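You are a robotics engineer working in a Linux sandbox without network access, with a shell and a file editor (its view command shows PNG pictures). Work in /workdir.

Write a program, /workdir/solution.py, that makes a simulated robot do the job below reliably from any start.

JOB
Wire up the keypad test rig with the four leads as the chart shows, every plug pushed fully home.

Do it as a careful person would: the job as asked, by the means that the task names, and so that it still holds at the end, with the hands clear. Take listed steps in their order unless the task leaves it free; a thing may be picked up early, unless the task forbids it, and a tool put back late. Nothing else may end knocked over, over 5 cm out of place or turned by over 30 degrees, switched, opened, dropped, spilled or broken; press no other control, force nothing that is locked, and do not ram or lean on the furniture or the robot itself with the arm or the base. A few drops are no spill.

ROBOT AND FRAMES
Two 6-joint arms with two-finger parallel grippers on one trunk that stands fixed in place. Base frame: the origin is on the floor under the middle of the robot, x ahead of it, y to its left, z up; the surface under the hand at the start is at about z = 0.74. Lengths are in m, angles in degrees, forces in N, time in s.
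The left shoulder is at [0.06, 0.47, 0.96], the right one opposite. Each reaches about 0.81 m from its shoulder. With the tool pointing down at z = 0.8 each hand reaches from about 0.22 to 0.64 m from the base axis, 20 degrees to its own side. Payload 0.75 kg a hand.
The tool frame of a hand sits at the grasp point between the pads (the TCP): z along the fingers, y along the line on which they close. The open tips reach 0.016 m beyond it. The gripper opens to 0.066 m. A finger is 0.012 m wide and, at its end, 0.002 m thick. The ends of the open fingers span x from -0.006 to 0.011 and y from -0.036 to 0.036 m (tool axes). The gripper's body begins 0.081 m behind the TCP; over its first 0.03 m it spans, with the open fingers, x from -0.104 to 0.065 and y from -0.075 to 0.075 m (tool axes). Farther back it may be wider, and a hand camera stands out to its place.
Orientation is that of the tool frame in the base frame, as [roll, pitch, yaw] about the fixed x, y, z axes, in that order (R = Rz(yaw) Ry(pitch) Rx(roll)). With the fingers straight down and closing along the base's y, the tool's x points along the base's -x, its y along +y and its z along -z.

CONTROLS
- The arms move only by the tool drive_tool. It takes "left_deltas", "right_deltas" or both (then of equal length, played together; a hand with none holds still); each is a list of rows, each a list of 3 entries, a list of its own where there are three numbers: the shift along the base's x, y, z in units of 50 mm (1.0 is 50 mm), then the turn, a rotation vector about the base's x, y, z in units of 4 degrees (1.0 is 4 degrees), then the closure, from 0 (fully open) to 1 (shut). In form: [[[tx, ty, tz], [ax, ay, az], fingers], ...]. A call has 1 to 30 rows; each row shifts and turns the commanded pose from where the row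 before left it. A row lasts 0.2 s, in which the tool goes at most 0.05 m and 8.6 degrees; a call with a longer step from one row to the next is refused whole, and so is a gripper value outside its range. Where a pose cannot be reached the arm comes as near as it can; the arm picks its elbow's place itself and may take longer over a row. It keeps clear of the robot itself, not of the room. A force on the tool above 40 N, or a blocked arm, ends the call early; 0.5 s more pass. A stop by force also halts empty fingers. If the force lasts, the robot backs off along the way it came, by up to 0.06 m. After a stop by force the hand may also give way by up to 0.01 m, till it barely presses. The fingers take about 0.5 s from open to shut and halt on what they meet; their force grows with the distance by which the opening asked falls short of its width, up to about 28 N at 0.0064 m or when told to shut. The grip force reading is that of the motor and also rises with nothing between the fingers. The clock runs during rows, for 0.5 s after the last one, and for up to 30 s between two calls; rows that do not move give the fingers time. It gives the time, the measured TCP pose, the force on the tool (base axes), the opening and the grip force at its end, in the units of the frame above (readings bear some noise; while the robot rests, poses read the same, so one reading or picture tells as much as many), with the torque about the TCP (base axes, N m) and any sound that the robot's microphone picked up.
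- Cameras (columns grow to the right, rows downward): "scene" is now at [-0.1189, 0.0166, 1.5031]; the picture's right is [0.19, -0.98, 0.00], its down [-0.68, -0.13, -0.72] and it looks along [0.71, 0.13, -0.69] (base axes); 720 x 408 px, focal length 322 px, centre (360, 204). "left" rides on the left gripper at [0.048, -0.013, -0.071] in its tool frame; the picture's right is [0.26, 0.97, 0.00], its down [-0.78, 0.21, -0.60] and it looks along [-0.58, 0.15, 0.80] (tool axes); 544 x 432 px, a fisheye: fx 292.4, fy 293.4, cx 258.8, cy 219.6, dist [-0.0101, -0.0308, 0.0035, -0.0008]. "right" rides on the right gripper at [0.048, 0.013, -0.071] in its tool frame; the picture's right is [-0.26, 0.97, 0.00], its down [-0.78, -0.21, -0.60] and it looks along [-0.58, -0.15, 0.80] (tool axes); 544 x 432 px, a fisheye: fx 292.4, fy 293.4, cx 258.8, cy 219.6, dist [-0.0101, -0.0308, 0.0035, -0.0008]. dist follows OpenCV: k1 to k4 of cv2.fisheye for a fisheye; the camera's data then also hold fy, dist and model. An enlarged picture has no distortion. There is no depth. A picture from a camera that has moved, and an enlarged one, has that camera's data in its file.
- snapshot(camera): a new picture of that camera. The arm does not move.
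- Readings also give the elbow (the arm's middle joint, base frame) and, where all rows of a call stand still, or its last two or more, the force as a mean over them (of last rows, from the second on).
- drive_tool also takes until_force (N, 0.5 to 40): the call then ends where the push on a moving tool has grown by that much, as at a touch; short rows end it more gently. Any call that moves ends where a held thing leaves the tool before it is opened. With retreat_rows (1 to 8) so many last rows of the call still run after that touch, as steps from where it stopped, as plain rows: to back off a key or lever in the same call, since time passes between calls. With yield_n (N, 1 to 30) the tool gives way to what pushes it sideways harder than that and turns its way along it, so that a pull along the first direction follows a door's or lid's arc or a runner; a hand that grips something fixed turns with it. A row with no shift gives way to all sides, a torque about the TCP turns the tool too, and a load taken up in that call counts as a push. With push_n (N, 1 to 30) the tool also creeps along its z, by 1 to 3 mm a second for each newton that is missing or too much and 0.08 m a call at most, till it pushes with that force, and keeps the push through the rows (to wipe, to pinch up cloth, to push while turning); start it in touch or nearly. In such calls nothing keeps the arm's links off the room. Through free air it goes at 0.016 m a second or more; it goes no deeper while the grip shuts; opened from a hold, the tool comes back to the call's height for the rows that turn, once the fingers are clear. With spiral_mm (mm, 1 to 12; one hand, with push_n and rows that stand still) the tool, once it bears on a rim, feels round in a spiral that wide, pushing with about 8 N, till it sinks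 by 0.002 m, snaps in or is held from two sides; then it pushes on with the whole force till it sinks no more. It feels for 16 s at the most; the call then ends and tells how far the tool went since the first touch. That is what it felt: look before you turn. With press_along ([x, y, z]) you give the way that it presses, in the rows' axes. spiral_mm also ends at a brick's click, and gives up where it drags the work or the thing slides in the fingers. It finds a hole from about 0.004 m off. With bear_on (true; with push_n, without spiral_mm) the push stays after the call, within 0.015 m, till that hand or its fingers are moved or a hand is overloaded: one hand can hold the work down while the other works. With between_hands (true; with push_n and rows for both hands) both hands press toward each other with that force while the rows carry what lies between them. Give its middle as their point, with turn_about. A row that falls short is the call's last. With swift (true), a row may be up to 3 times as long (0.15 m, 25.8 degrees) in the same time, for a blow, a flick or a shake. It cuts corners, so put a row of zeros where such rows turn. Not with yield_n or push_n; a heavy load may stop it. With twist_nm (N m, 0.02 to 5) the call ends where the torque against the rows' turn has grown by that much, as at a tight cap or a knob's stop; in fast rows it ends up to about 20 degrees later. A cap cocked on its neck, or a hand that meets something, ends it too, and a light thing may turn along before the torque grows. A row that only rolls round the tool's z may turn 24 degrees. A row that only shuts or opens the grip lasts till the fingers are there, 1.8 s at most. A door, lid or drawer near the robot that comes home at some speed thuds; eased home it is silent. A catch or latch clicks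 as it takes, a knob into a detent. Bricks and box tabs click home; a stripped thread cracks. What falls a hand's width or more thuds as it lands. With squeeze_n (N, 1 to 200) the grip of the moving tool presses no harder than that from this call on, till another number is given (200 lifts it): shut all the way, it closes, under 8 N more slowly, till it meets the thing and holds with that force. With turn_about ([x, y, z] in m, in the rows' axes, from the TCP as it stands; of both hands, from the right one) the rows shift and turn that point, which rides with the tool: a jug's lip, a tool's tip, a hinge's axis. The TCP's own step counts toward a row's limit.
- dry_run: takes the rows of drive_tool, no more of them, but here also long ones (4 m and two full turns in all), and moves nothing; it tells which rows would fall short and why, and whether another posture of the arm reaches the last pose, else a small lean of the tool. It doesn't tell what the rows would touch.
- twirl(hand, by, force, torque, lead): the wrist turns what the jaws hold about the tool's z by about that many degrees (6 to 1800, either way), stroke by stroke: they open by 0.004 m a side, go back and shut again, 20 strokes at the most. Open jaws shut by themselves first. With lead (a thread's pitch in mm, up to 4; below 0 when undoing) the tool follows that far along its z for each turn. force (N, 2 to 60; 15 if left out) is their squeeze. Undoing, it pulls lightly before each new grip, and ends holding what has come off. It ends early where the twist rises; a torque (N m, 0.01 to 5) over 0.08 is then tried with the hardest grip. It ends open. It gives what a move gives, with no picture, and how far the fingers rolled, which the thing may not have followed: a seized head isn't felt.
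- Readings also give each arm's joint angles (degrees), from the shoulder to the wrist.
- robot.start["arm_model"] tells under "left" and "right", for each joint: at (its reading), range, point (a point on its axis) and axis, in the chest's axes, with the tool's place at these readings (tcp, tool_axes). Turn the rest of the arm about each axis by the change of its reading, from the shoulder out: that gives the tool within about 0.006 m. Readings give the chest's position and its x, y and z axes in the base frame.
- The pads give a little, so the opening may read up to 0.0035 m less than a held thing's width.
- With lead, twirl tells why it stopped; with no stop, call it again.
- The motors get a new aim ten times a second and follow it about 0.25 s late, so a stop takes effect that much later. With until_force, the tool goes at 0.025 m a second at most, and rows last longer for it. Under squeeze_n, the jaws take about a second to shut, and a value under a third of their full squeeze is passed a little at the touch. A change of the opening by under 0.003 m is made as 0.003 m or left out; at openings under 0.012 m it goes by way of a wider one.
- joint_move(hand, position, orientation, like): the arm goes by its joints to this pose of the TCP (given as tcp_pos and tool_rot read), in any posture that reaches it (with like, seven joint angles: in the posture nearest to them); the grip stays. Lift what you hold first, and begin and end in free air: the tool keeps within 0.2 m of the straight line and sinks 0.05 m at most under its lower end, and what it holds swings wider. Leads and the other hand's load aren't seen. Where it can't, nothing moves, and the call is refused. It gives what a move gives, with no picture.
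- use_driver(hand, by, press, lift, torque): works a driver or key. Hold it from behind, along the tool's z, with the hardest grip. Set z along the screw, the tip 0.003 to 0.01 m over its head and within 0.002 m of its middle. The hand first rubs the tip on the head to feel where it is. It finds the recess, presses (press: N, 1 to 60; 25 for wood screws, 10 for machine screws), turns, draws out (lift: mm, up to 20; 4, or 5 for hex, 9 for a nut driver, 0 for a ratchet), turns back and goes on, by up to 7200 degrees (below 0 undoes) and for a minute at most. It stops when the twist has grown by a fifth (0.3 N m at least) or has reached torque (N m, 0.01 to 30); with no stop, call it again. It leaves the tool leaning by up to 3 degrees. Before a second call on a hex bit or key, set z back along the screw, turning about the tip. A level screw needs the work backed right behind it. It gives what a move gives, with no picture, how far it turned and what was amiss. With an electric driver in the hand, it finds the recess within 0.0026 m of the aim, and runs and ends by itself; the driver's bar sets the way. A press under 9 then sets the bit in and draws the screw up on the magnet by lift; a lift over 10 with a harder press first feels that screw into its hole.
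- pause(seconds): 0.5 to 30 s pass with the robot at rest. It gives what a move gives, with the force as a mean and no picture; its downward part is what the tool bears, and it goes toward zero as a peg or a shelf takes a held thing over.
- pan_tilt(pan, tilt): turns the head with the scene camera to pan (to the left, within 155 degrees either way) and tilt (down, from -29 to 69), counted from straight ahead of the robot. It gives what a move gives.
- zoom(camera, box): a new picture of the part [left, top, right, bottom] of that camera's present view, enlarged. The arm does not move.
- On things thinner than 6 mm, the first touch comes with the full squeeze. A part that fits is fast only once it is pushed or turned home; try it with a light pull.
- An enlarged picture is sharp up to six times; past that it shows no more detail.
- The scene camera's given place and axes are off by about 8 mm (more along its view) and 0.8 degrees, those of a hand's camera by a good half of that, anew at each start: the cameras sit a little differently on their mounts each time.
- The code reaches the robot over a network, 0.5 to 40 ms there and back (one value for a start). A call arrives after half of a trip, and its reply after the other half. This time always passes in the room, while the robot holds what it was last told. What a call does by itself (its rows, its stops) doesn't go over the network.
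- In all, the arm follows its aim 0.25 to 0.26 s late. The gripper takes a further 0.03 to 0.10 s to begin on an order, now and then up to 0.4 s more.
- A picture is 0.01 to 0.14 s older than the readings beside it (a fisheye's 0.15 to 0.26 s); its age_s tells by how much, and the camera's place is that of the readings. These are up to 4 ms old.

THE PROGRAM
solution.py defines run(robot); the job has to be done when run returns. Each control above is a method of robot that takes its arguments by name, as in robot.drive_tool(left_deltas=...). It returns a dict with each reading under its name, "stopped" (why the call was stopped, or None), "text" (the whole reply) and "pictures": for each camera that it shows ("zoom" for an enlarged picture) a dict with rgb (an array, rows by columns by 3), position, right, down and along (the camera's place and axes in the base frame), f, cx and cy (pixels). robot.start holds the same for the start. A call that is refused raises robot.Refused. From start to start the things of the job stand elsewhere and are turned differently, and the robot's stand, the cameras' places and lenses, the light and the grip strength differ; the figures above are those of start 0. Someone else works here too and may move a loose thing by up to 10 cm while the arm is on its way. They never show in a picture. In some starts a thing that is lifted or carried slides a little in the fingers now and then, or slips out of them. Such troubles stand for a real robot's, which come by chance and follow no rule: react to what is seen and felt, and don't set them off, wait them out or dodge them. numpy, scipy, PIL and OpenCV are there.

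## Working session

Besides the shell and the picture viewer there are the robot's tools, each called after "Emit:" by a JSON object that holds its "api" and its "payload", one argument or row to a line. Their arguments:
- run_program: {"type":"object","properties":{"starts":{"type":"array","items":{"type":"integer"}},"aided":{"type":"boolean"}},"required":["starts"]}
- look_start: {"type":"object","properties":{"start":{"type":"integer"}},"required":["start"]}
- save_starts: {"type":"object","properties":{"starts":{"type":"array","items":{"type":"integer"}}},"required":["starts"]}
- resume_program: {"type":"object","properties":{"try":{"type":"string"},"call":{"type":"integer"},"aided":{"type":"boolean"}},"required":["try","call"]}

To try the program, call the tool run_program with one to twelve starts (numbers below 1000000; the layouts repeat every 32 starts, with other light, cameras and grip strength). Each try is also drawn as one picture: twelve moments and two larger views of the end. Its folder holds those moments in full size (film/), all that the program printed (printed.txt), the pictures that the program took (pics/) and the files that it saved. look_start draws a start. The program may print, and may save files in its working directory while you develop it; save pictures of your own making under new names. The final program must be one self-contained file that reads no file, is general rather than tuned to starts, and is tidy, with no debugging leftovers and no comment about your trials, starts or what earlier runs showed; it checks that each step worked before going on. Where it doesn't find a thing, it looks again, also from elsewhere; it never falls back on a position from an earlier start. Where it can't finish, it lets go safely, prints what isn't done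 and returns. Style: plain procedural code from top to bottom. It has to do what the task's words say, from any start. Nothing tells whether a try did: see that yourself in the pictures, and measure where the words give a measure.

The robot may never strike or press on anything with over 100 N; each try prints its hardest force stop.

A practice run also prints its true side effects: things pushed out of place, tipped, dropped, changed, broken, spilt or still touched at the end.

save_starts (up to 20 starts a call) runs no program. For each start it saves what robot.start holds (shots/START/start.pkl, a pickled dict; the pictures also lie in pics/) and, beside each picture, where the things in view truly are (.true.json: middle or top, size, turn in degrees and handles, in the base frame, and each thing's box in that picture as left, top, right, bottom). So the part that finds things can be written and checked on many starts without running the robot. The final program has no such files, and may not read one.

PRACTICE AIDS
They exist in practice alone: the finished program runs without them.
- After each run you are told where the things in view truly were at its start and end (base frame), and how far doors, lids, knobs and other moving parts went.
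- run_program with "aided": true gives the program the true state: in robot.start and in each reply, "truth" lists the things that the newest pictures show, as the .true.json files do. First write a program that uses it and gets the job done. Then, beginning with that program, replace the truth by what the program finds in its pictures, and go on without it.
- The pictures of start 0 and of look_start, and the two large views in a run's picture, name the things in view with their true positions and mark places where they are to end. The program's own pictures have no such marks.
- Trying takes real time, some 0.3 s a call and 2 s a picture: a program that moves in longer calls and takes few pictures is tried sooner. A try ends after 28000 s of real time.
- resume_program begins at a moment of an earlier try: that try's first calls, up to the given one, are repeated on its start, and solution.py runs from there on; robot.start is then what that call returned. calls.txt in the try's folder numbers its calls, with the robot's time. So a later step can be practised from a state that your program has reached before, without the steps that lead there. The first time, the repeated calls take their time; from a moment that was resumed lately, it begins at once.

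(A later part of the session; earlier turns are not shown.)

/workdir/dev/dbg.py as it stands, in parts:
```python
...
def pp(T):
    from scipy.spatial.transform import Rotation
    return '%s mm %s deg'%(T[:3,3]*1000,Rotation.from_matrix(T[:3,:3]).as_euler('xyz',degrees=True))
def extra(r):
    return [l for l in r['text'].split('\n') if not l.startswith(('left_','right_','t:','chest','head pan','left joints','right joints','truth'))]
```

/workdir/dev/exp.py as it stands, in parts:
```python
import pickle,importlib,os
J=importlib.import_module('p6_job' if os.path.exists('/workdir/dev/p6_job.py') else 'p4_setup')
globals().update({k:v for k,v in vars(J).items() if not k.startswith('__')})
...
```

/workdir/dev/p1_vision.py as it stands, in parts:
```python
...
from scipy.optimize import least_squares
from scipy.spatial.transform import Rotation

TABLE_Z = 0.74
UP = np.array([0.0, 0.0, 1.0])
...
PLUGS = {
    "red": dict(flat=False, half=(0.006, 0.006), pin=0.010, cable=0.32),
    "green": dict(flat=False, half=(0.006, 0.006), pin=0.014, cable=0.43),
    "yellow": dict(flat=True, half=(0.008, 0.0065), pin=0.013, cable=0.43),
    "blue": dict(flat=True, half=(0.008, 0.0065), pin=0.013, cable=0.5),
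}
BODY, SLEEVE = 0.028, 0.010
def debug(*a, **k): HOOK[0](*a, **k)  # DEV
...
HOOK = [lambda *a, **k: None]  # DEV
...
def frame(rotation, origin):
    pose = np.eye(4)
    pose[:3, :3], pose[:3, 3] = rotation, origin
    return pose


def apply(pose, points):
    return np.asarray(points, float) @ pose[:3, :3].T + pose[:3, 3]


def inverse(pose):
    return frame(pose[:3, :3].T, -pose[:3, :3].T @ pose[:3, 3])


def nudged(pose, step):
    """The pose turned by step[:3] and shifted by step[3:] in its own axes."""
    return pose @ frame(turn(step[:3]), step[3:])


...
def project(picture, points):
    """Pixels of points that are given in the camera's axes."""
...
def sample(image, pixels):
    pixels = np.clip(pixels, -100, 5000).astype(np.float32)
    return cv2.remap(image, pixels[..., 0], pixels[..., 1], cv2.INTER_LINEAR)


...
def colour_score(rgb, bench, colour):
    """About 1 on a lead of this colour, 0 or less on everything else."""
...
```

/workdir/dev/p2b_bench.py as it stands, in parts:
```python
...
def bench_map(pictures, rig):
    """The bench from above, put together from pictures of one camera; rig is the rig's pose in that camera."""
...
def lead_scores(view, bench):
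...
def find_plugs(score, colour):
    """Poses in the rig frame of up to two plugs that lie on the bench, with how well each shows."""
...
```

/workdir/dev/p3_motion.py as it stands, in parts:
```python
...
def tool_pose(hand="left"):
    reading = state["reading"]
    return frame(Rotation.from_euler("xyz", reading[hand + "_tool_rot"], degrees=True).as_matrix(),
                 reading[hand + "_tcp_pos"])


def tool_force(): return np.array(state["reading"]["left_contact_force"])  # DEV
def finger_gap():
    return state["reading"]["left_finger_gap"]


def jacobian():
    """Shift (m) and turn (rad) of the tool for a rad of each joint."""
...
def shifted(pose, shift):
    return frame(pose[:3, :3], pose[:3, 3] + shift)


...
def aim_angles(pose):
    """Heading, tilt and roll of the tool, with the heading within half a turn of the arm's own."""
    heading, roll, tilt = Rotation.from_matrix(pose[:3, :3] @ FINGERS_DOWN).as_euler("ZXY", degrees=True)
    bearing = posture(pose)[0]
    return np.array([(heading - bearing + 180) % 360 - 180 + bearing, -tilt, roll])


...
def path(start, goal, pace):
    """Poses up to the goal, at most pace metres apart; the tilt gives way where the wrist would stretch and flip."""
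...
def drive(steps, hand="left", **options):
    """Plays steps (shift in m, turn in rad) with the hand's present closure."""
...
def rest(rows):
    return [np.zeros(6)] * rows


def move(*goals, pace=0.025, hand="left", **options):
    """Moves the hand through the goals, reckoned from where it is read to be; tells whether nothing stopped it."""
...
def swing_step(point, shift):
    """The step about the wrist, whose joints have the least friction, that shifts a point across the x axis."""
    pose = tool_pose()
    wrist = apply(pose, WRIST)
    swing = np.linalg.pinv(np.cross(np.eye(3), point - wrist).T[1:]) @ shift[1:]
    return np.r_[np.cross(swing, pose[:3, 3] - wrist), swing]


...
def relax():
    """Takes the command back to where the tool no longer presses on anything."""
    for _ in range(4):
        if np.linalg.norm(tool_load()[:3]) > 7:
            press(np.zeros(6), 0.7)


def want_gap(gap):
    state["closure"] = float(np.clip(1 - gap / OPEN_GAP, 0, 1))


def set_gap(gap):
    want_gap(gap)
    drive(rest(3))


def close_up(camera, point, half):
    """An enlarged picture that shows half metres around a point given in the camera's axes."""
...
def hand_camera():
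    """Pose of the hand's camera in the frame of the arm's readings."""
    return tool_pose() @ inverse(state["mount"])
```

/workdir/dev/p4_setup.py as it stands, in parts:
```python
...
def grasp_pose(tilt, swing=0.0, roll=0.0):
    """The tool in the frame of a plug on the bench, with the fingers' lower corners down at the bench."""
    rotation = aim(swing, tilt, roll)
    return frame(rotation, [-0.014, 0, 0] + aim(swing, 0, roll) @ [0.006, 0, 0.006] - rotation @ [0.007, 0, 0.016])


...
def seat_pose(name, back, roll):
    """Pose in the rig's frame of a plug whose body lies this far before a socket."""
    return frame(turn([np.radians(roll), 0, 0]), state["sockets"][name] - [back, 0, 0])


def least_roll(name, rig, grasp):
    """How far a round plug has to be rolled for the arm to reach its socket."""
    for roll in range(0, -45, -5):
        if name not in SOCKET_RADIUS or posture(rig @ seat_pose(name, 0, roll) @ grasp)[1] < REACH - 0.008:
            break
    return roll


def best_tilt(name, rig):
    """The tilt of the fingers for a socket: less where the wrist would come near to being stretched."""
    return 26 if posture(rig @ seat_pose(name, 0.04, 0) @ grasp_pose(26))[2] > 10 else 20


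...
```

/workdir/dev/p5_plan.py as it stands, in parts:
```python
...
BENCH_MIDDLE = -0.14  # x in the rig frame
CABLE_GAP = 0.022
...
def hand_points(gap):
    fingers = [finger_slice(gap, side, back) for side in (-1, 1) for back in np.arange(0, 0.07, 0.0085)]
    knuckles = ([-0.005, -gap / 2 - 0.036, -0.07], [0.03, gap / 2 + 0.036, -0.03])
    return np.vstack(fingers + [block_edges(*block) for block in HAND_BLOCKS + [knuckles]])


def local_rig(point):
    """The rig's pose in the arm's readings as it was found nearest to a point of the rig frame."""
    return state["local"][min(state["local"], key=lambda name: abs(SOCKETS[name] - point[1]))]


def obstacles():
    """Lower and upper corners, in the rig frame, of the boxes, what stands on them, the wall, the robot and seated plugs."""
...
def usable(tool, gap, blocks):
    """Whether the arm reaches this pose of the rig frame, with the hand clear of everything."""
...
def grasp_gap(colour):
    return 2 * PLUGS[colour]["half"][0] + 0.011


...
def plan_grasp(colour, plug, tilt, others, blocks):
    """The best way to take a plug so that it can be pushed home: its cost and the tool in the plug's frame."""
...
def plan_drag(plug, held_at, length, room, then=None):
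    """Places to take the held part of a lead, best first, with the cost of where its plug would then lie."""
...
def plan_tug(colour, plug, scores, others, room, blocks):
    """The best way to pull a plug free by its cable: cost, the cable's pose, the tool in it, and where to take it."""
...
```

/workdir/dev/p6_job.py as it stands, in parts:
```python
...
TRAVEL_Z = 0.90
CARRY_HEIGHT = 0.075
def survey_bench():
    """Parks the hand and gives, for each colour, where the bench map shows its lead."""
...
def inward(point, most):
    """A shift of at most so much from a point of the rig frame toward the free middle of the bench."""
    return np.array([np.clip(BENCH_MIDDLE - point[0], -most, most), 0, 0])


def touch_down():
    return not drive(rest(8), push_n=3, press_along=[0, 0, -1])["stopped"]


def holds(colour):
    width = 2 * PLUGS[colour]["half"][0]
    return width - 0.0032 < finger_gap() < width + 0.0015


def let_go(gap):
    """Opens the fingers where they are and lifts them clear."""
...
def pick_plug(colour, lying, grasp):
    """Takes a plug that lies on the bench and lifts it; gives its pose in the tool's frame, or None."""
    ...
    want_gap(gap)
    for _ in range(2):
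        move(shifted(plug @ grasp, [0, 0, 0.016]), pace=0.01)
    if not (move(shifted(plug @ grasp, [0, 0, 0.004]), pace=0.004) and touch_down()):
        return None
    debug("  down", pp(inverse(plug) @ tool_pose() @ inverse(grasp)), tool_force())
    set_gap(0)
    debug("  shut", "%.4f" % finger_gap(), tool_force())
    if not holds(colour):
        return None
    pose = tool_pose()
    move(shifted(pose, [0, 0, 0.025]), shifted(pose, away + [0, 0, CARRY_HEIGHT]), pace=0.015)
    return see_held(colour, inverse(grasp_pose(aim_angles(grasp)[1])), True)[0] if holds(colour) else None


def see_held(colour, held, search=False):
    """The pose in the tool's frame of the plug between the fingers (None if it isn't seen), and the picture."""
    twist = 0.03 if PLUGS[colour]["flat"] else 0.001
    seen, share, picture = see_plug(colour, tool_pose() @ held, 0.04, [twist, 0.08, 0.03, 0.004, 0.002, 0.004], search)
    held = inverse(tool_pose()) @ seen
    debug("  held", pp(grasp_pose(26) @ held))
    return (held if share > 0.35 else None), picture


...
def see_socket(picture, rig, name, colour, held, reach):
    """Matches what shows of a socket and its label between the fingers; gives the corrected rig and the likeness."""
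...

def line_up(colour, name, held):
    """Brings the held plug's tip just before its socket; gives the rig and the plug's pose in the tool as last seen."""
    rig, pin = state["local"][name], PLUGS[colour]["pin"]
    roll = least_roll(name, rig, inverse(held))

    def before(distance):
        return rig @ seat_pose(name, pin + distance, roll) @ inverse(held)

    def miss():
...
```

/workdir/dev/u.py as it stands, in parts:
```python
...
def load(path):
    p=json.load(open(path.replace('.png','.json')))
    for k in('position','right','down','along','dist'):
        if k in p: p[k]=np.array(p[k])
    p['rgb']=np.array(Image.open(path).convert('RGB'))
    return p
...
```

View /tmp/m.png

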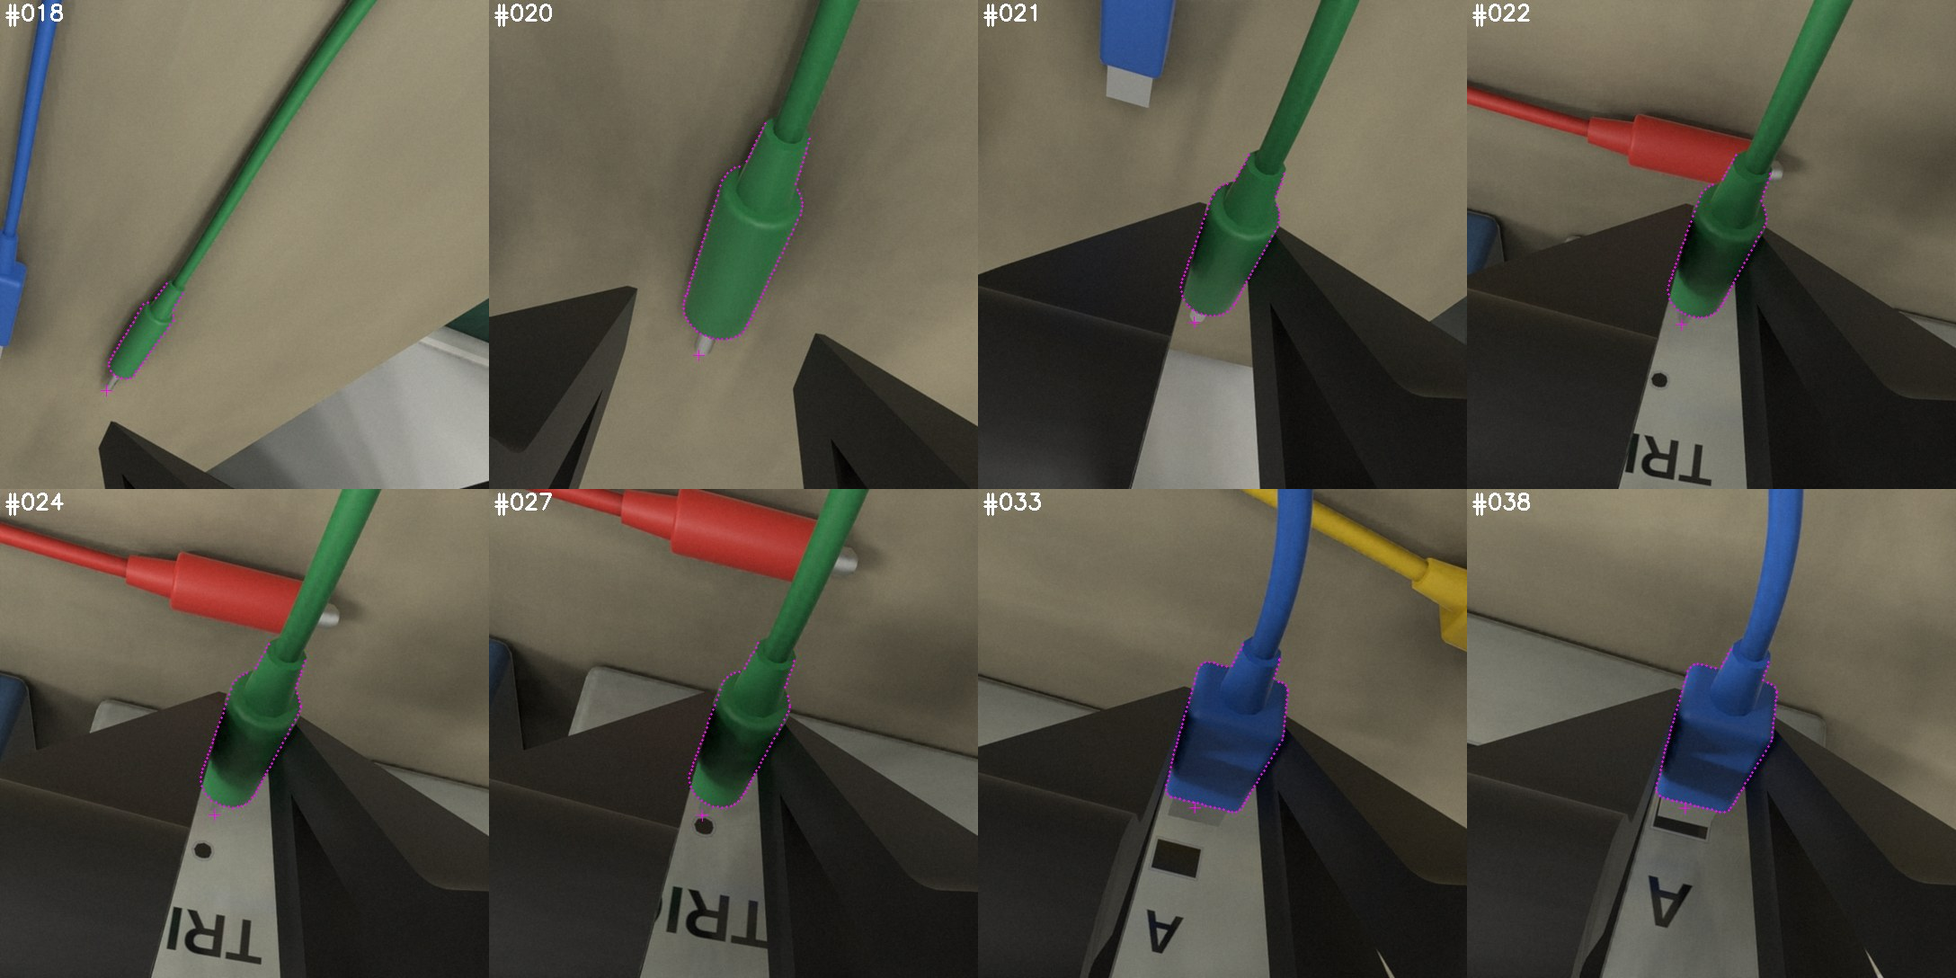

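```bash
cd /workdir/dev; python - <<'E'
s=open('p6_job.py').read()
a=s.index("def line_up")
s=s[:a]+'''def tip_offset(colour, name, rig, held):
    """Where the held plug's tip lies from the mouth of a socket, in the rig's axes."""
    return apply(inverse(rig) @ tool_pose() @ held, [PLUGS[colour]["pin"], 0, 0]) - state["sockets"][name]


def line_up(colour, name, rig, held):
    """Steers the held plug's tip to the mouth of its socket; gives the rig and the plug in the tool as last seen."""
    pin, roll = PLUGS[colour]["pin"], least_roll(name, rig, inverse(held))
    for distance in (0.045, 0.034, 0.026, 0.019, 0.013, 0.008, 0.005, 0.002):
        if distance > 0.015:
            move(rig @ seat_pose(name, pin + distance, roll) @ inverse(held), pace=0.006)
        else:
            advance = np.clip(-tip_offset(colour, name, rig, held)[0] - distance, 0, 0.008)
            drive([np.r_[rig[:3, 0] * advance / 2, 0, 0, 0]] * 2 + rest(1))
        held, picture = see_held(colour, held)
        if held is None:
            return rig, None
        seen, likely = see_socket(picture, rig, name, colour, held, 20)
        if likely > 0.45:
            rig = seen
        debug("  miss", tip_offset(colour, name, rig, held) * 1000, pp(inverse(rig) @ tool_pose() @ held), tip=colour, socket=name)
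        for _ in range(3 if distance < 0.02 else 0):
            across = tip_offset(colour, name, rig, held) * [0, 1, 1]
            if np.linalg.norm(across) > 0.0005 + 0.04 * distance:
                drive([swing_step(apply(tool_pose() @ held, [pin, 0, 0]), -0.8 * rig[:3, :3] @ across)] + rest(1))
                debug("  swung", tip_offset(colour, name, rig, held) * 1000, state["reading"]["left_joint angles"][4:6])
    return rig, held


def shove(axis, held, force, wind, sway=0.0):
    """Presses along an axis. The tool turns against the arm's give under wind newtons, so that the plug doesn't cant."""
    matrix, lever = jacobian(), tool_pose()[:3, :3] @ held[:3, 3]
    give = matrix[3:] @ (matrix.T @ np.r_[axis, np.cross(lever, axis)] / STIFFNESS)
    step = np.r_[0, 0, 0, wind * give + np.radians(sway) * UP]
    return drive([step / 5] * 5 + rest(5), push_n=force, press_along=axis.tolist(), yield_n=1)


def push_home(colour, name, rig, held):
    """Pushes the plug in, harder and harder, till it snaps; tells whether it did and how deep it got."""
    for force, wind, sway in ((3, 0, 0), (6, 9, 0), (8, 7, 0), (10, 6, 0), (12, 5, 0), (13, 4, 0), (14, 0, 1.2),
                              (14, 0, -2.4), (15, -8, 1.2), (16, 7, 0), (17, 7, 0), (18, 0, 0)):
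        reply = shove(rig[:3, 0], held, force, wind, sway)
        depth = tip_offset(colour, name, rig, held)[0]
        debug("  push", force, tip_offset(colour, name, rig, held) * 1000, tool_force(), reply["left_moment"], extra(reply)[:1], tip=colour, socket=name)
        if "heard: snap" in reply["text"]:
            if not reply["stopped"]:
                shove(rig[:3, 0], held, min(force + 3, 16), 0)
            return True, depth
        if reply["stopped"] or (force >= 8 and depth < 0.0045):
            break
    return False, depth


def plug_in(colour, name, held):
    """Carries the held plug to its socket and pushes it home; tells whether that worked."""
    rig = state["local"][name]
    grasp = inverse(held)
    waiting = rig @ seat_pose(name, 0.08, least_roll(name, rig, grasp)) @ grasp
    move(shifted(waiting, UP * (CARRY_HEIGHT - SOCKET_HEIGHT + 0.012)), pace=0.02)
    for _ in range(5):
        rig, held = line_up(colour, name, rig, held)
        if held is None:
            return False
        home, depth = push_home(colour, name, rig, held)
        relax()
        debug("* pushed", name, home, depth * 1000, tool_force(), tip=colour, socket=name)
        if home:
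            state["seated"][name] = colour
            set_gap(grasp_gap(colour))
            pose = tool_pose()
            move(shifted(pose, -0.02 * pose[:3, 2]), shifted(pose, -0.07 * pose[:3, 2]), pace=0.01)
            return True
        for force in (3, 6, 8, 10, 12, 14):
            if tip_offset(colour, name, rig, held)[0] > 0:
                shove(-rig[:3, 0], held, force, 3)
    move(shifted(tool_pose(), [-0.04, 0, 0]), pace=0.006)
    return False


def draw_lead(colour, name, held, far_plug, room):
    """Draws the lead by the held plug so that the other one comes to lie where it can be taken."""
    pose = tool_pose()
    rear = apply(pose @ held, [-BODY - SLEEVE, 0, 0])
    rig = local_rig(apply(inverse(state["rig"]), rear))
    rear, tool, blocks = apply(inverse(rig), rear), inverse(rig) @ pose, obstacles()
    for cost, goal in plan_drag(far_plug, rear, PLUGS[colour]["cable"] - 0.02, room, state["sockets"][name] - [0.09, 0, 0]):
        if usable(shifted(tool, goal - rear), 0.016, blocks):
            debug("  draw", cost, rear * 1000, goal * 1000)
            move(rig @ shifted(tool, goal - rear), pace=0.015)
            return


def see_cable(colour, guess):
    """The pose of a piece of cable, set right across its length by the hand's camera; None if it isn't there."""
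    pose = inverse(hand_camera()) @ guess
    picture = close_up("left", pose[:3, 3], 0.05)
    along, across = np.mgrid[-12:13, -35:36] * 0.001
    view = sample(picture["rgb"], project(picture, apply(pose, np.stack([along, across, 0 * along], -1))))
    score = cv2.GaussianBlur(colour_score(view, state["bench"]["left"], colour), (0, 0), 1.2) - 3 * np.abs(across)
    found = score.max(1) > 0.25
    debug("  cable", found.sum(), show=(picture, np.stack([along[:, 0], across[0, score.argmax(1)], 0 * along[:, 0]], -1)[found], pose))
    if found.sum() < 12:
        return None
    slope, offset = theilslopes(across[0, score.argmax(1)][found], along[found, 0])[:2]
    return nudged(guess, [0, 0, np.clip(np.arctan(slope), -0.2, 0.2), 0, offset, 0])


def tug(colour, lying, grasp, goal):
    """Takes a lead by its cable and draws it to where its plug lies free; tells whether it had the cable."""
    cable = shifted(local_rig(lying[:3, 3]) @ lying, -0.006 * UP)
    away = inward(lying[:3, 3], 0.025)
    want_gap(CABLE_GAP + 0.008)
    above = shifted(cable @ grasp, away)
    move(shifted(above, UP * (TRAVEL_Z - above[2, 3])), pace=0.04)
    for shift in (away + [0, 0, 0.045], away / 3 + [0, 0, 0.024]):
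        cable = see_cable(colour, cable) if move(shifted(cable @ grasp, shift)) else None
        if cable is None:
            return False
        want_gap(CABLE_GAP)
    for _ in range(3):
        for _ in range(2):
            move(shifted(cable @ grasp, 0.012 * UP), pace=0.01)
        if not touch_down():
            return False
        lowest = min(apply(tool_pose(), hand_points(CABLE_GAP))[:, 2])
        cable = see_cable(colour, shifted(cable, UP * (lowest + 0.002 - cable[2, 3])))
        if cable is None:
            return False
        aside = (inverse(cable) @ tool_pose() @ inverse(grasp))[1, 3]
        debug("  aside", aside * 1000, tool_force())
        if abs(aside) < 0.004:
            break
        relax()
        move(shifted(tool_pose(), 0.015 * UP), pace=0.01)
    set_gap(0)
    debug("  cable gap", "%.4f" % finger_gap())
    pose = tool_pose()
    there = shifted(pose, state["rig"][:3, :3] @ (goal - lying[:3, 3]))
    move(shifted(pose, away / 2 + 0.03 * UP), shifted(there, 0.03 * UP), shifted(there, 0.014 * UP), pace=0.012)
    touch_down()
    return True


def put_down(colour):
    """Lays what the fingers may hold on the free middle of the bench and lets go."""
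    pose = tool_pose()
    place = apply(inverse(state["rig"]), pose[:3, 3])
    if state["closure"] == 1 and finger_gap() > 0.004 and place[2] > 0.035 - SOCKET_HEIGHT:
        heading, tilt, _ = aim_angles(pose)
        spot = apply(local_rig(place), [BENCH_MIDDLE, max(place[1], 0.0), 0.03 - SOCKET_HEIGHT])
        move(shifted(pose, inward(place, 0.04)), frame(aim(heading, tilt), spot), pace=0.015)
        touch_down()
    let_go(grasp_gap(colour))


def next_step(scores):
    """The easiest thing to do now, as (cost, colour, kind, details), or None."""
    blocks, steps = obstacles(), []
    for rank, colour in enumerate(PLUGS):
        free = [name for name in state["wiring"][colour] if name not in state["seated"]]
        others = np.float32(np.max([scores[other] for other in PLUGS if other != colour], axis=0) > 0.3)
        room = cv2.distanceTransform(np.uint8(others == 0), cv2.DIST_L2, 3) * np.float32(CELL)
        plugs = sorted((plug for plug, _ in find_plugs(scores[colour], colour)[:len(free)]), key=lambda plug: -plug[1, 3])
        cramped = len(free) == 2
        options = []
        for index, plug in enumerate(plugs):
            awkward = least_roll(free[-1], state["local"][free[-1]], grasp_pose(26)) < -20
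            name = free[-1] if awkward else free[index]
            tilt = best_tilt(name, state["rig"])
            cramped = cramped and plan_grasp(colour, plug, tilt, 0 * others, blocks) is None
            plan = plan_grasp(colour, plug, tilt, others, blocks)
            failures = state["failures"].get((colour, "plug"), 0)
            if plan:
                far_plug = plugs[1 - index] if len(plugs) == 2 else None
                options.append((plan[0] + index + 4 * failures, "plug", (plug, plan[1], name, far_plug, room)))
        for plug in plugs if not options or failures else []:
            plan = plan_tug(colour, plug, scores, others, room, blocks)
            if plan:
                cost = plan[0] / 4 + (-3 if cramped else 5) + 4 * state["failures"].get((colour, "cable"), 0)
                options.append((cost, "cable", plan[1:]))
        debug("  options", colour, [(plug[:2, 3] * 1000, round(aim_angles(plug @ grasp_pose(0))[0])) for plug in plugs], [(round(o[0], 1), o[1]) for o in options])
        steps += [(cost + 0.4 * rank - 4 * (len(free) == 1), colour, kind, details) for cost, kind, details in options]
    return min(steps, key=lambda step: step[0], default=None)


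def wire_up():
    for _ in range(40):
        scores = survey_bench()
        if len(state["seated"]) == 2 * len(PLUGS):
            return
        step = next_step(scores)
        if step is None:
            return
        _, colour, kind, details = step
        debug("* step", colour, kind, details[2] if kind == "plug" else (details[0][:2, 3] * 1000, details[2][:2] * 1000))
        if kind == "plug":
            plug, grasp, name, far_plug, room = details
            held = pick_plug(colour, plug, grasp)
            if held is not None and far_plug is not None:
                draw_lead(colour, name, held, far_plug, room)
            worked = held is not None and plug_in(colour, name, held)
            if not worked:
                put_down(colour)
        else:
            worked = tug(colour, *details)
            let_go(CABLE_GAP)
        if worked:
            state["failures"].pop((colour, "plug"), None)
        if kind == "cable" or not worked:
            state["failures"][colour, kind] = state["failures"].get((colour, kind), 0) + (0.5 if worked else 1)
        if not worked: debug("* FAILED")  # DEV
'''
s=s.replace('''    twist = 0.03 if''','''    if not holds(colour):
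        return None, None
    twist = 0.03 if''')
s=s.replace("True)[0] if holds(colour) else None","True)[0]")
s=s.replace("drive(rest(8), push_n=3, press_along=[0, 0, -1])","drive(rest(10), push_n=3, press_along=[0, 0, -1])")
open('p6_job.py','w').write(s)
s=open('p1_vision.py').read()
s=s.replace("from scipy.spatial.transform import Rotation\n","from scipy.spatial.transform import Rotation\nfrom scipy.stats import theilslopes\n",1)
open('p1_vision.py','w').write(s)
E
cat > /tmp/plan.py <<'E'
import sys,time;sys.path.insert(0,'/workdir/dev')
from p6_job import *
import pickle
np.set_printoptions(precision=0,suppress=True,linewidth=200)
HOOK[0]=lambda *a,**k:print(*a)
for s in (0,1,2,3,4,7,8,10,12,13,14,15):
    st,pics,truth=pickle.load(open('/workdir/runs/020_start%d/state.pkl'%s,'rb'))
    state.update(st,seated={},failures={})
    rig=np.eye(4);rig[:3,3]=[.525 if st['rig'][0,3]>.5 else .475,st['rig'][1,3],.785]
    state['local']={n:rig for n in SOCKETS}
    v=bench_map(pics,inverse(st['scene'])@st['rig']);t=time.time()
    r=next_step(lead_scores(v,st['bench']['scene']))
    print('start',s,r[:3],(r[3][0][:2,3]*1000,r[3][2]*1000,aim_angles(r[3][0]@r[3][1])) if r[2]=='cable' else r[3][2],'%.1fs'%(time.time()-t))
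E
python /tmp/plan.py 2>&1 | sed 's/array//g; s/np.float64//g'
```

```text
  options red [(([-51., 179.]), -268), (([ -32., -213.]), -86)] [((2.7), 'plug')]
  options green [(([-196.,  342.]), -270), (([-190., -162.]), -89)] [((0.0), 'plug'), ((1.0), 'plug')]
  options yellow [(([-76., 393.]), -279), (([-126., -106.]), -91)] [((1.0), 'plug')]
  options blue [(([-139.,  343.]), -270), (([-135., -230.]), -88)] [((0.0), 'plug')]
start 0 ((0.4), 'green', 'plug') TRIG 3.5s
  options red [(([-64., 164.]), -265), (([ -26., -227.]), -83)] [((2.2), 'plug')]
  options green [(([-194.,  288.]), -269), (([-180., -215.]), -88)] [((2.0), 'plug')]
  options yellow [(([-125.,  268.]), -264), (([ -61., -229.]), -80)] [((0.0), 'plug')]
  options blue [(([-203.,  428.]), -271), (([-208., -145.]), -90)] [((0.0), 'plug'), ((1.0), 'plug')]
start 1 ((0.8), 'yellow', 'plug') C 3.1s
  options red [(([-72., 253.]), -266), (([ -25., -136.]), -82)] [((1.4), 'plug')]
  options green [(([-173.,  299.]), -262), (([ -95., -198.]), -80)] [((0.0), 'plug')]
  options yellow [(([-15., 216.]), -280), (([ -91., -279.]), -90)] [((-2.5), 'cable'), ((-2.3), 'cable')]
  options blue [(([-229.,  278.]), -266), (([-172., -292.]), -81)] [((0.0), 'plug')]
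start 2 ((-1.676587770513544), 'yellow', 'cable') (([-35., 120.]), ([-200.,  160.,  -37.]), ([ 56.,  22., -12.])) 3.5s
  options red [(([-82., 300.]), -266), (([-59., -91.]), -79)] [((1.0), 'plug')]
  options green [(([-104.,  229.]), -270), (([ -98., -275.]), -88)] [((0.0), 'plug'), ((1.0), 'plug')]
  options yellow [(([-38., 219.]), -275), (([ -66., -281.]), -90)] [((-0.6), 'cable'), ((-2.5), 'cable')]
  options blue [(([-214.,  307.]), -271), (([-212., -266.]), -89)] [((1.4), 'plug'), ((2.4), 'plug')]
start 3 ((-1.6891223130665176), 'yellow', 'cable') (([ -65., -223.]), ([-160.,  -40.,  -37.]), ([-70.,  22.,  12.])) 3.5s
  options red [(([-68., 212.]), -272), (([-109., -178.]), -98)] [((1.4), 'plug'), ((2.0), 'plug')]
  options green [(([-162.,  255.]), -274), (([-188., -248.]), -92)] [((0.0), 'plug'), ((2.0), 'plug')]
  options yellow [(([-125.,  175.]), -272), (([-150., -326.]), -90)] [((0.0), 'plug')]
  options blue [(([-125.,  306.]), -261), (([ -45., -255.]), -74)] [((0.0), 'plug')]
start 4 ((0.4), 'green', 'plug') TRIG 3.4s
  options red [(([-74., 166.]), -256), (([ -71., -219.]), -104)] [((3.7), 'plug')]
  options green [(([-89., 243.]), -282), (([-183., -251.]), -99)] [((0.0), 'plug'), ((1.0), 'plug')]
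  options yellow [(([-39., 251.]), -278), (([-111., -243.]), -90)] [((2.0), 'plug')]
  options blue [(([-192.,  442.]), -273), (([-200., -131.]), -90)] [((0.0), 'plug'), ((1.0), 'plug')]
start 7 ((0.4), 'green', 'plug') TRIG 3.3s
  options red [(([-33., 231.]), -280), (([ -97., -156.]), -98)] [((1.0), 'plug')]
  options green [(([-221.,  358.]), -251), (([-191., -136.]), -89)] [((0.0), 'plug'), ((1.0), 'plug')]
  options yellow [(([-107.,  291.]), -275), (([-173., -203.]), -110)] [((0.0), 'plug'), ((1.0), 'plug')]
  options blue [(([-218.,  234.]), -260), (([-104., -328.]), -78)] [((0.0), 'plug')]
start 8 ((0.4), 'green', 'plug') TRIG 3.4s
  options red [(([-45., 137.]), -275), (([-112., -249.]), -95)] [((5.5), 'cable'), ((5.5), 'cable')]
  options green [(([-56., 216.]), -272), (([-172., -270.]), -103)] [((2.2), 'plug')]
  options yellow [(([-119.,  230.]), -277), (([ -49., -259.]), -81)] [((0.0), 'plug')]
  options blue [(([-233.,  214.]), -273), (([-257., -359.]), -86)] [((0.0), 'plug')]
start 10 ((0.8), 'yellow', 'plug') C 3.2s
  options red [(([-137.,  116.]), -258), (([-111., -274.]), -91)] [((5.2), 'cable'), ((5.3), 'cable')]
  options green [(([-105.,  210.]), -265), (([ -62., -291.]), -83)] [((0.0), 'plug')]
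  options yellow [(([-135.,  202.]), -277), (([-175., -298.]), -91)] [((0.0), 'plug')]
  options blue [(([-147.,  390.]), -281), (([-240., -176.]), -98)] [((0.0), 'plug'), ((1.0), 'plug')]
start 12 ((0.4), 'green', 'plug') TRIG 3.4s
  options red [(([-50., 307.]), -273), (([-64., -86.]), -91)] [((2.7), 'plug'), ((3.2), 'plug')]
  options green [(([-100.,  366.]), -270), (([ -92., -138.]), -88)] [((0.0), 'plug'), ((1.0), 'plug')]
  options yellow [(([-153.,  373.]), -270), (([-128., -124.]), -79)] [((0.0), 'plug'), ((1.0), 'plug')]
  options blue [(([-114.,  292.]), -271), (([-158., -278.]), -93)] [((5.6), 'cable'), ((5.2), 'cable')]
start 13 ((0.4), 'green', 'plug') TRIG 3.3s
  options red [(([-85., 186.]), -262), (([ -95., -201.]), -99)] [((1.0), 'plug'), ((2.0), 'plug')]
  options green [(([-112.,  357.]), -276), (([-153., -144.]), -93)] [((0.0), 'plug'), ((1.0), 'plug')]
  options yellow [(([-114.,  168.]), -269), (([ -30., -323.]), -80)] [((0.0), 'plug')]
  options blue [(([-251.,  334.]), -268), (([-222., -239.]), -86)] [((-1.7), 'cable'), ((-2.5), 'cable')]
start 14 ((-1.2525166446152447), 'blue', 'cable') (([-228., -161.]), ([-160.,  -20.,  -37.]), ([-106.,   22.,  -12.])) 3.4s
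  options red [(([-22., 190.]), -278), (([ -30., -202.]), -84)] [((-2.4), 'cable'), ((-2.0), 'cable')]
  options green [(([-41., 257.]), -278), (([-116., -239.]), -97)] [((-2.6), 'cable'), ((-2.6), 'cable')]
  options yellow [(([-155.,  377.]), -270), (([-125., -124.]), -85)] [((0.0), 'plug'), ((1.0), 'plug')]
  options blue [(([-175.,  449.]), -273), (([-193., -124.]), -90)] [((0.0), 'plug'), ((1.0), 'plug')]
start 15 ((-2.392039035990221), 'red', 'cable') (([-30., 133.]), ([-140.,  280.,  -37.]), ([-282.,   22.,  -24.])) 3.6s
```

```bash
cd /workdir; ls; ls dev; wc -l dev/p*.py; cat solution.py; cat dev/exp.py; cat dev/dbg.py
```

```text
dev
pics
runs
shots
solution.py
start0
__pycache__
ba0.py
dbg.py
exp.py
kin.py
lib.py
old
p1_vision.py
p2_rig.py
p2b_bench.py
p3_motion.py
p4_job.py
p4_setup.py
p5_plan.py
p6_job.py
reg0.py
reg1.py
t.py
u.py
viz.py
  221 dev/p1_vision.py
  180 dev/p2_rig.py
   72 dev/p2b_bench.py
  165 dev/p3_motion.py
  111 dev/p4_job.py
  124 dev/p4_setup.py
  145 dev/p5_plan.py
  340 dev/p6_job.py
 1358 total
import sys; sys.path.insert(0,'/workdir/dev')
from exp import *
def run(robot):
    resume(robot,'/workdir/runs/023_start0/s028.pkl')
    k={130.9:38,190.6:50,248.1:61,74.9:27}[round(robot.start['t'],1)]
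    (picture, rig, name, colour, held, camera, gap),_=pickle.load(open('/workdir/runs/023_start0/k%03d.pkl'%k,'rb'))
    want_gap(0)
    def rep(tag,r):
        depth = apply(inverse(rig) @ tool_pose() @ held, [PLUGS[colour]["pin"], 0, 0]) - state["sockets"][name]
        debug(tag,depth*1000,aim_angles(tool_pose()),tool_force(),r['left_moment'],extra(r)[:1],tip=colour,socket=name)
        L.append('%.0f/%.0f'%(depth[0]*1000,-tool_force()[0]))
        return 'heard' in r['text'] or r['stopped']
    def give():
        axis=rig[:3,0];M=jacobian();lever=tool_pose()[:3,:3]@held[:3,3]
        return M@(M.T@np.r_[axis,np.cross(lever,axis)]/STIFFNESS)
    def builtin(rot,side,forces=(6,9,11,13,14,15,16,17,18,19,20),sign=1):
        g=give()*sign;g[0]=0;g[1:3]*=side;g[3:]*=rot;last=2
        for f in (3,)+tuple(forces):
            r=drive([g*(f-last)/4]*4+rest(6),push_n=f,press_along=(sign*rig[:3,0]).tolist(),yield_n=1);last=f
            if rep('p%d'%f,r): return
            if sign<0 and int(L[-1].split('/')[0])<-3: return
    def own(my):
        axis=rig[:3,0]
        drive(rest(10), push_n=3, press_along=axis.tolist(), yield_n=1)
        for f in np.minimum(np.arange(15,60,3),32):
            r=press(np.r_[f,-2,-3,0,-my*f,0],.7)
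            if rep('o%d'%f,r): return
    for tag,pol in (('b1,0',lambda:builtin(1,0)),('b2,0',lambda:builtin(2,0)),('b1.5,.5',lambda:builtin(1.5,.5)),('own.03',lambda:own(.03)),('b3,0',lambda:builtin(3,0)),('own.045',lambda:own(.045))):
        L=[];pol();debug('*',tag,' '.join(L),extra(state['reading'])[:1],tip=colour,socket=name)
        relax();L=[];builtin(1.5,0,(6,8,10,12,14,16,18),-1);debug('*  out',' '.join(L))
        move(shifted(tool_pose(),[-.02,0,0]),pace=.005)
        held,_=see_held(colour,held,True)
        rig,held=line_up(colour,name,held);debug('*  held',pp(grasp_pose(26)@held),tip=colour,socket=name)
import pickle,importlib,os
J=importlib.import_module('p6_job' if os.path.exists('/workdir/dev/p6_job.py') else 'p4_setup')
globals().update({k:v for k,v in vars(J).items() if not k.startswith('__')})
import dbg; from dbg import pp,extra
dbg.install(J)
def st(tag): r=state['reading'];debug(tag,pp(tool_pose()),r['left_contact_force'],'%.4f'%r['left_finger_gap'],r['left_gripper_force'],r['stopped'],extra(r))
def things(r):
    T=r['truth'];return T['things'] if isinstance(T,dict) else T
def tplug(cam,c,near):
    T=things(call('snapshot',camera=cam))
    t=min([t for t in T if t['name']==c+' plug'],key=lambda t:np.linalg.norm(np.array(t['centre'])-near))
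    return np.array(t['centre']),t.get('yaw'),t.get('tilt')
def resume(robot,f):
    o=pickle.load(open(f,'rb'));state.update(o[0]);state['robot']=robot;state['reading']=robot.start
    return o[1:]
def save(*a,f='state.pkl'): pickle.dump(({k:v for k,v in state.items() if k!='robot'},*a),open(f,'wb'))
def true_pose(c):
    p,yaw,tilt=tplug('left',c,tool_pose()[:3,3])
    R=turn([0,0,np.radians(yaw+90)])@turn([0,np.radians(90-tilt),0])
    L=PLUGS[c]['pin'];P=frame(R,p+R@[(L+.038)/2-L,0,0])
    return P
import sys,pickle,numpy as np,cv2
from PIL import Image
np.set_printoptions(precision=1,suppress=True,linewidth=200)
def install(J):
    import viz
    viz.V=J
    n=[0];log=open('log.txt','w')
    def true_tip(c,name,fresh):
        if 'truth' not in J.state: return None
        if fresh: J.call('snapshot',camera='left')
        T=J.state['truth'];T=T['things'] if isinstance(T,dict) else T
        r=J.state['rig'];S=np.array([.5255 if r[0,3]>.503 else .4755,min((.065,.115,.165),key=lambda y:abs(y-r[1,3]))+J.SOCKETS[name],.785])
        P=[t for t in T if t['name']==c+' plug']
        if not P: return None
        t=min(P,key=lambda t:np.linalg.norm(np.array(t['centre'])-S))
        R=J.turn([0,0,np.radians(t.get('yaw',0)+90)])@J.turn([0,np.radians(90-t.get('tilt',90)),0])
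        return np.r_[(np.array(t['centre'])+R@[(J.PLUGS[c]['pin']+.038)/2,0,0]-S)*1000,t.get('yaw',0)+90,t.get('tilt',90)]
    def debug(*a,show=None,map=None,keep=None,tip=None,socket=None,**k):
        tag='';a=list(a)
        if show is not None:
            p,what,pose=show;n[0]+=1;tag='#%03d'%n[0]
            if isinstance(what,str): im=viz.draw(p,what,pose)
            else:
                im=p['rgb'].copy()
                for q in J.project(p,J.apply(pose,what)): cv2.circle(im,(int(q[0]),int(q[1])),3,(0,255,255),-1)
            cv2.putText(im,tag,(5,22),0,.8,(255,255,255),2)
            Image.fromarray(im).save('d%03d.jpg'%n[0],quality=88)
            pickle.dump((dict(p),what,pose,dict(J.state['bench']),J.state['mount']),open('d%03d.pkl'%n[0],'wb'))
        if map is not None:
            n[0]+=1;tag='#%03d'%n[0];Image.fromarray(map).save('m%03d.png'%n[0])
            pickle.dump(({k:v for k,v in J.state.items() if k not in('robot','lens')}|{'lens':J.state['lens']},),open('s%03d.pkl'%n[0],'wb'))
            a.append('call %d'%J.state.get('calls',0))
        if keep is not None:
            pickle.dump((keep,true_tip(keep[3],keep[2],False)),open('k%03d.pkl'%n[0],'wb'))
        if tip is not None: a+=['TRUE',true_tip(tip,socket,'miss' not in a[0])]
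        line=' '.join(['%6.1f'%J.state['reading']['t'],tag]+['%.2f'%x if isinstance(x,float) else str(x) for x in a])
        print(line,file=log,flush=True)
        if str(a[0]).startswith('*'): print(line)
    J.HOOK[0]=debug
    return debug
def pp(T):
    from scipy.spatial.transform import Rotation
    return '%s mm %s deg'%(T[:3,3]*1000,Rotation.from_matrix(T[:3,:3]).as_euler('xyz',degrees=True))
def extra(r):
    return [l for l in r['text'].split('\n') if not l.startswith(('left_','right_','t:','chest','head pan','left joints','right joints','truth'))]
```

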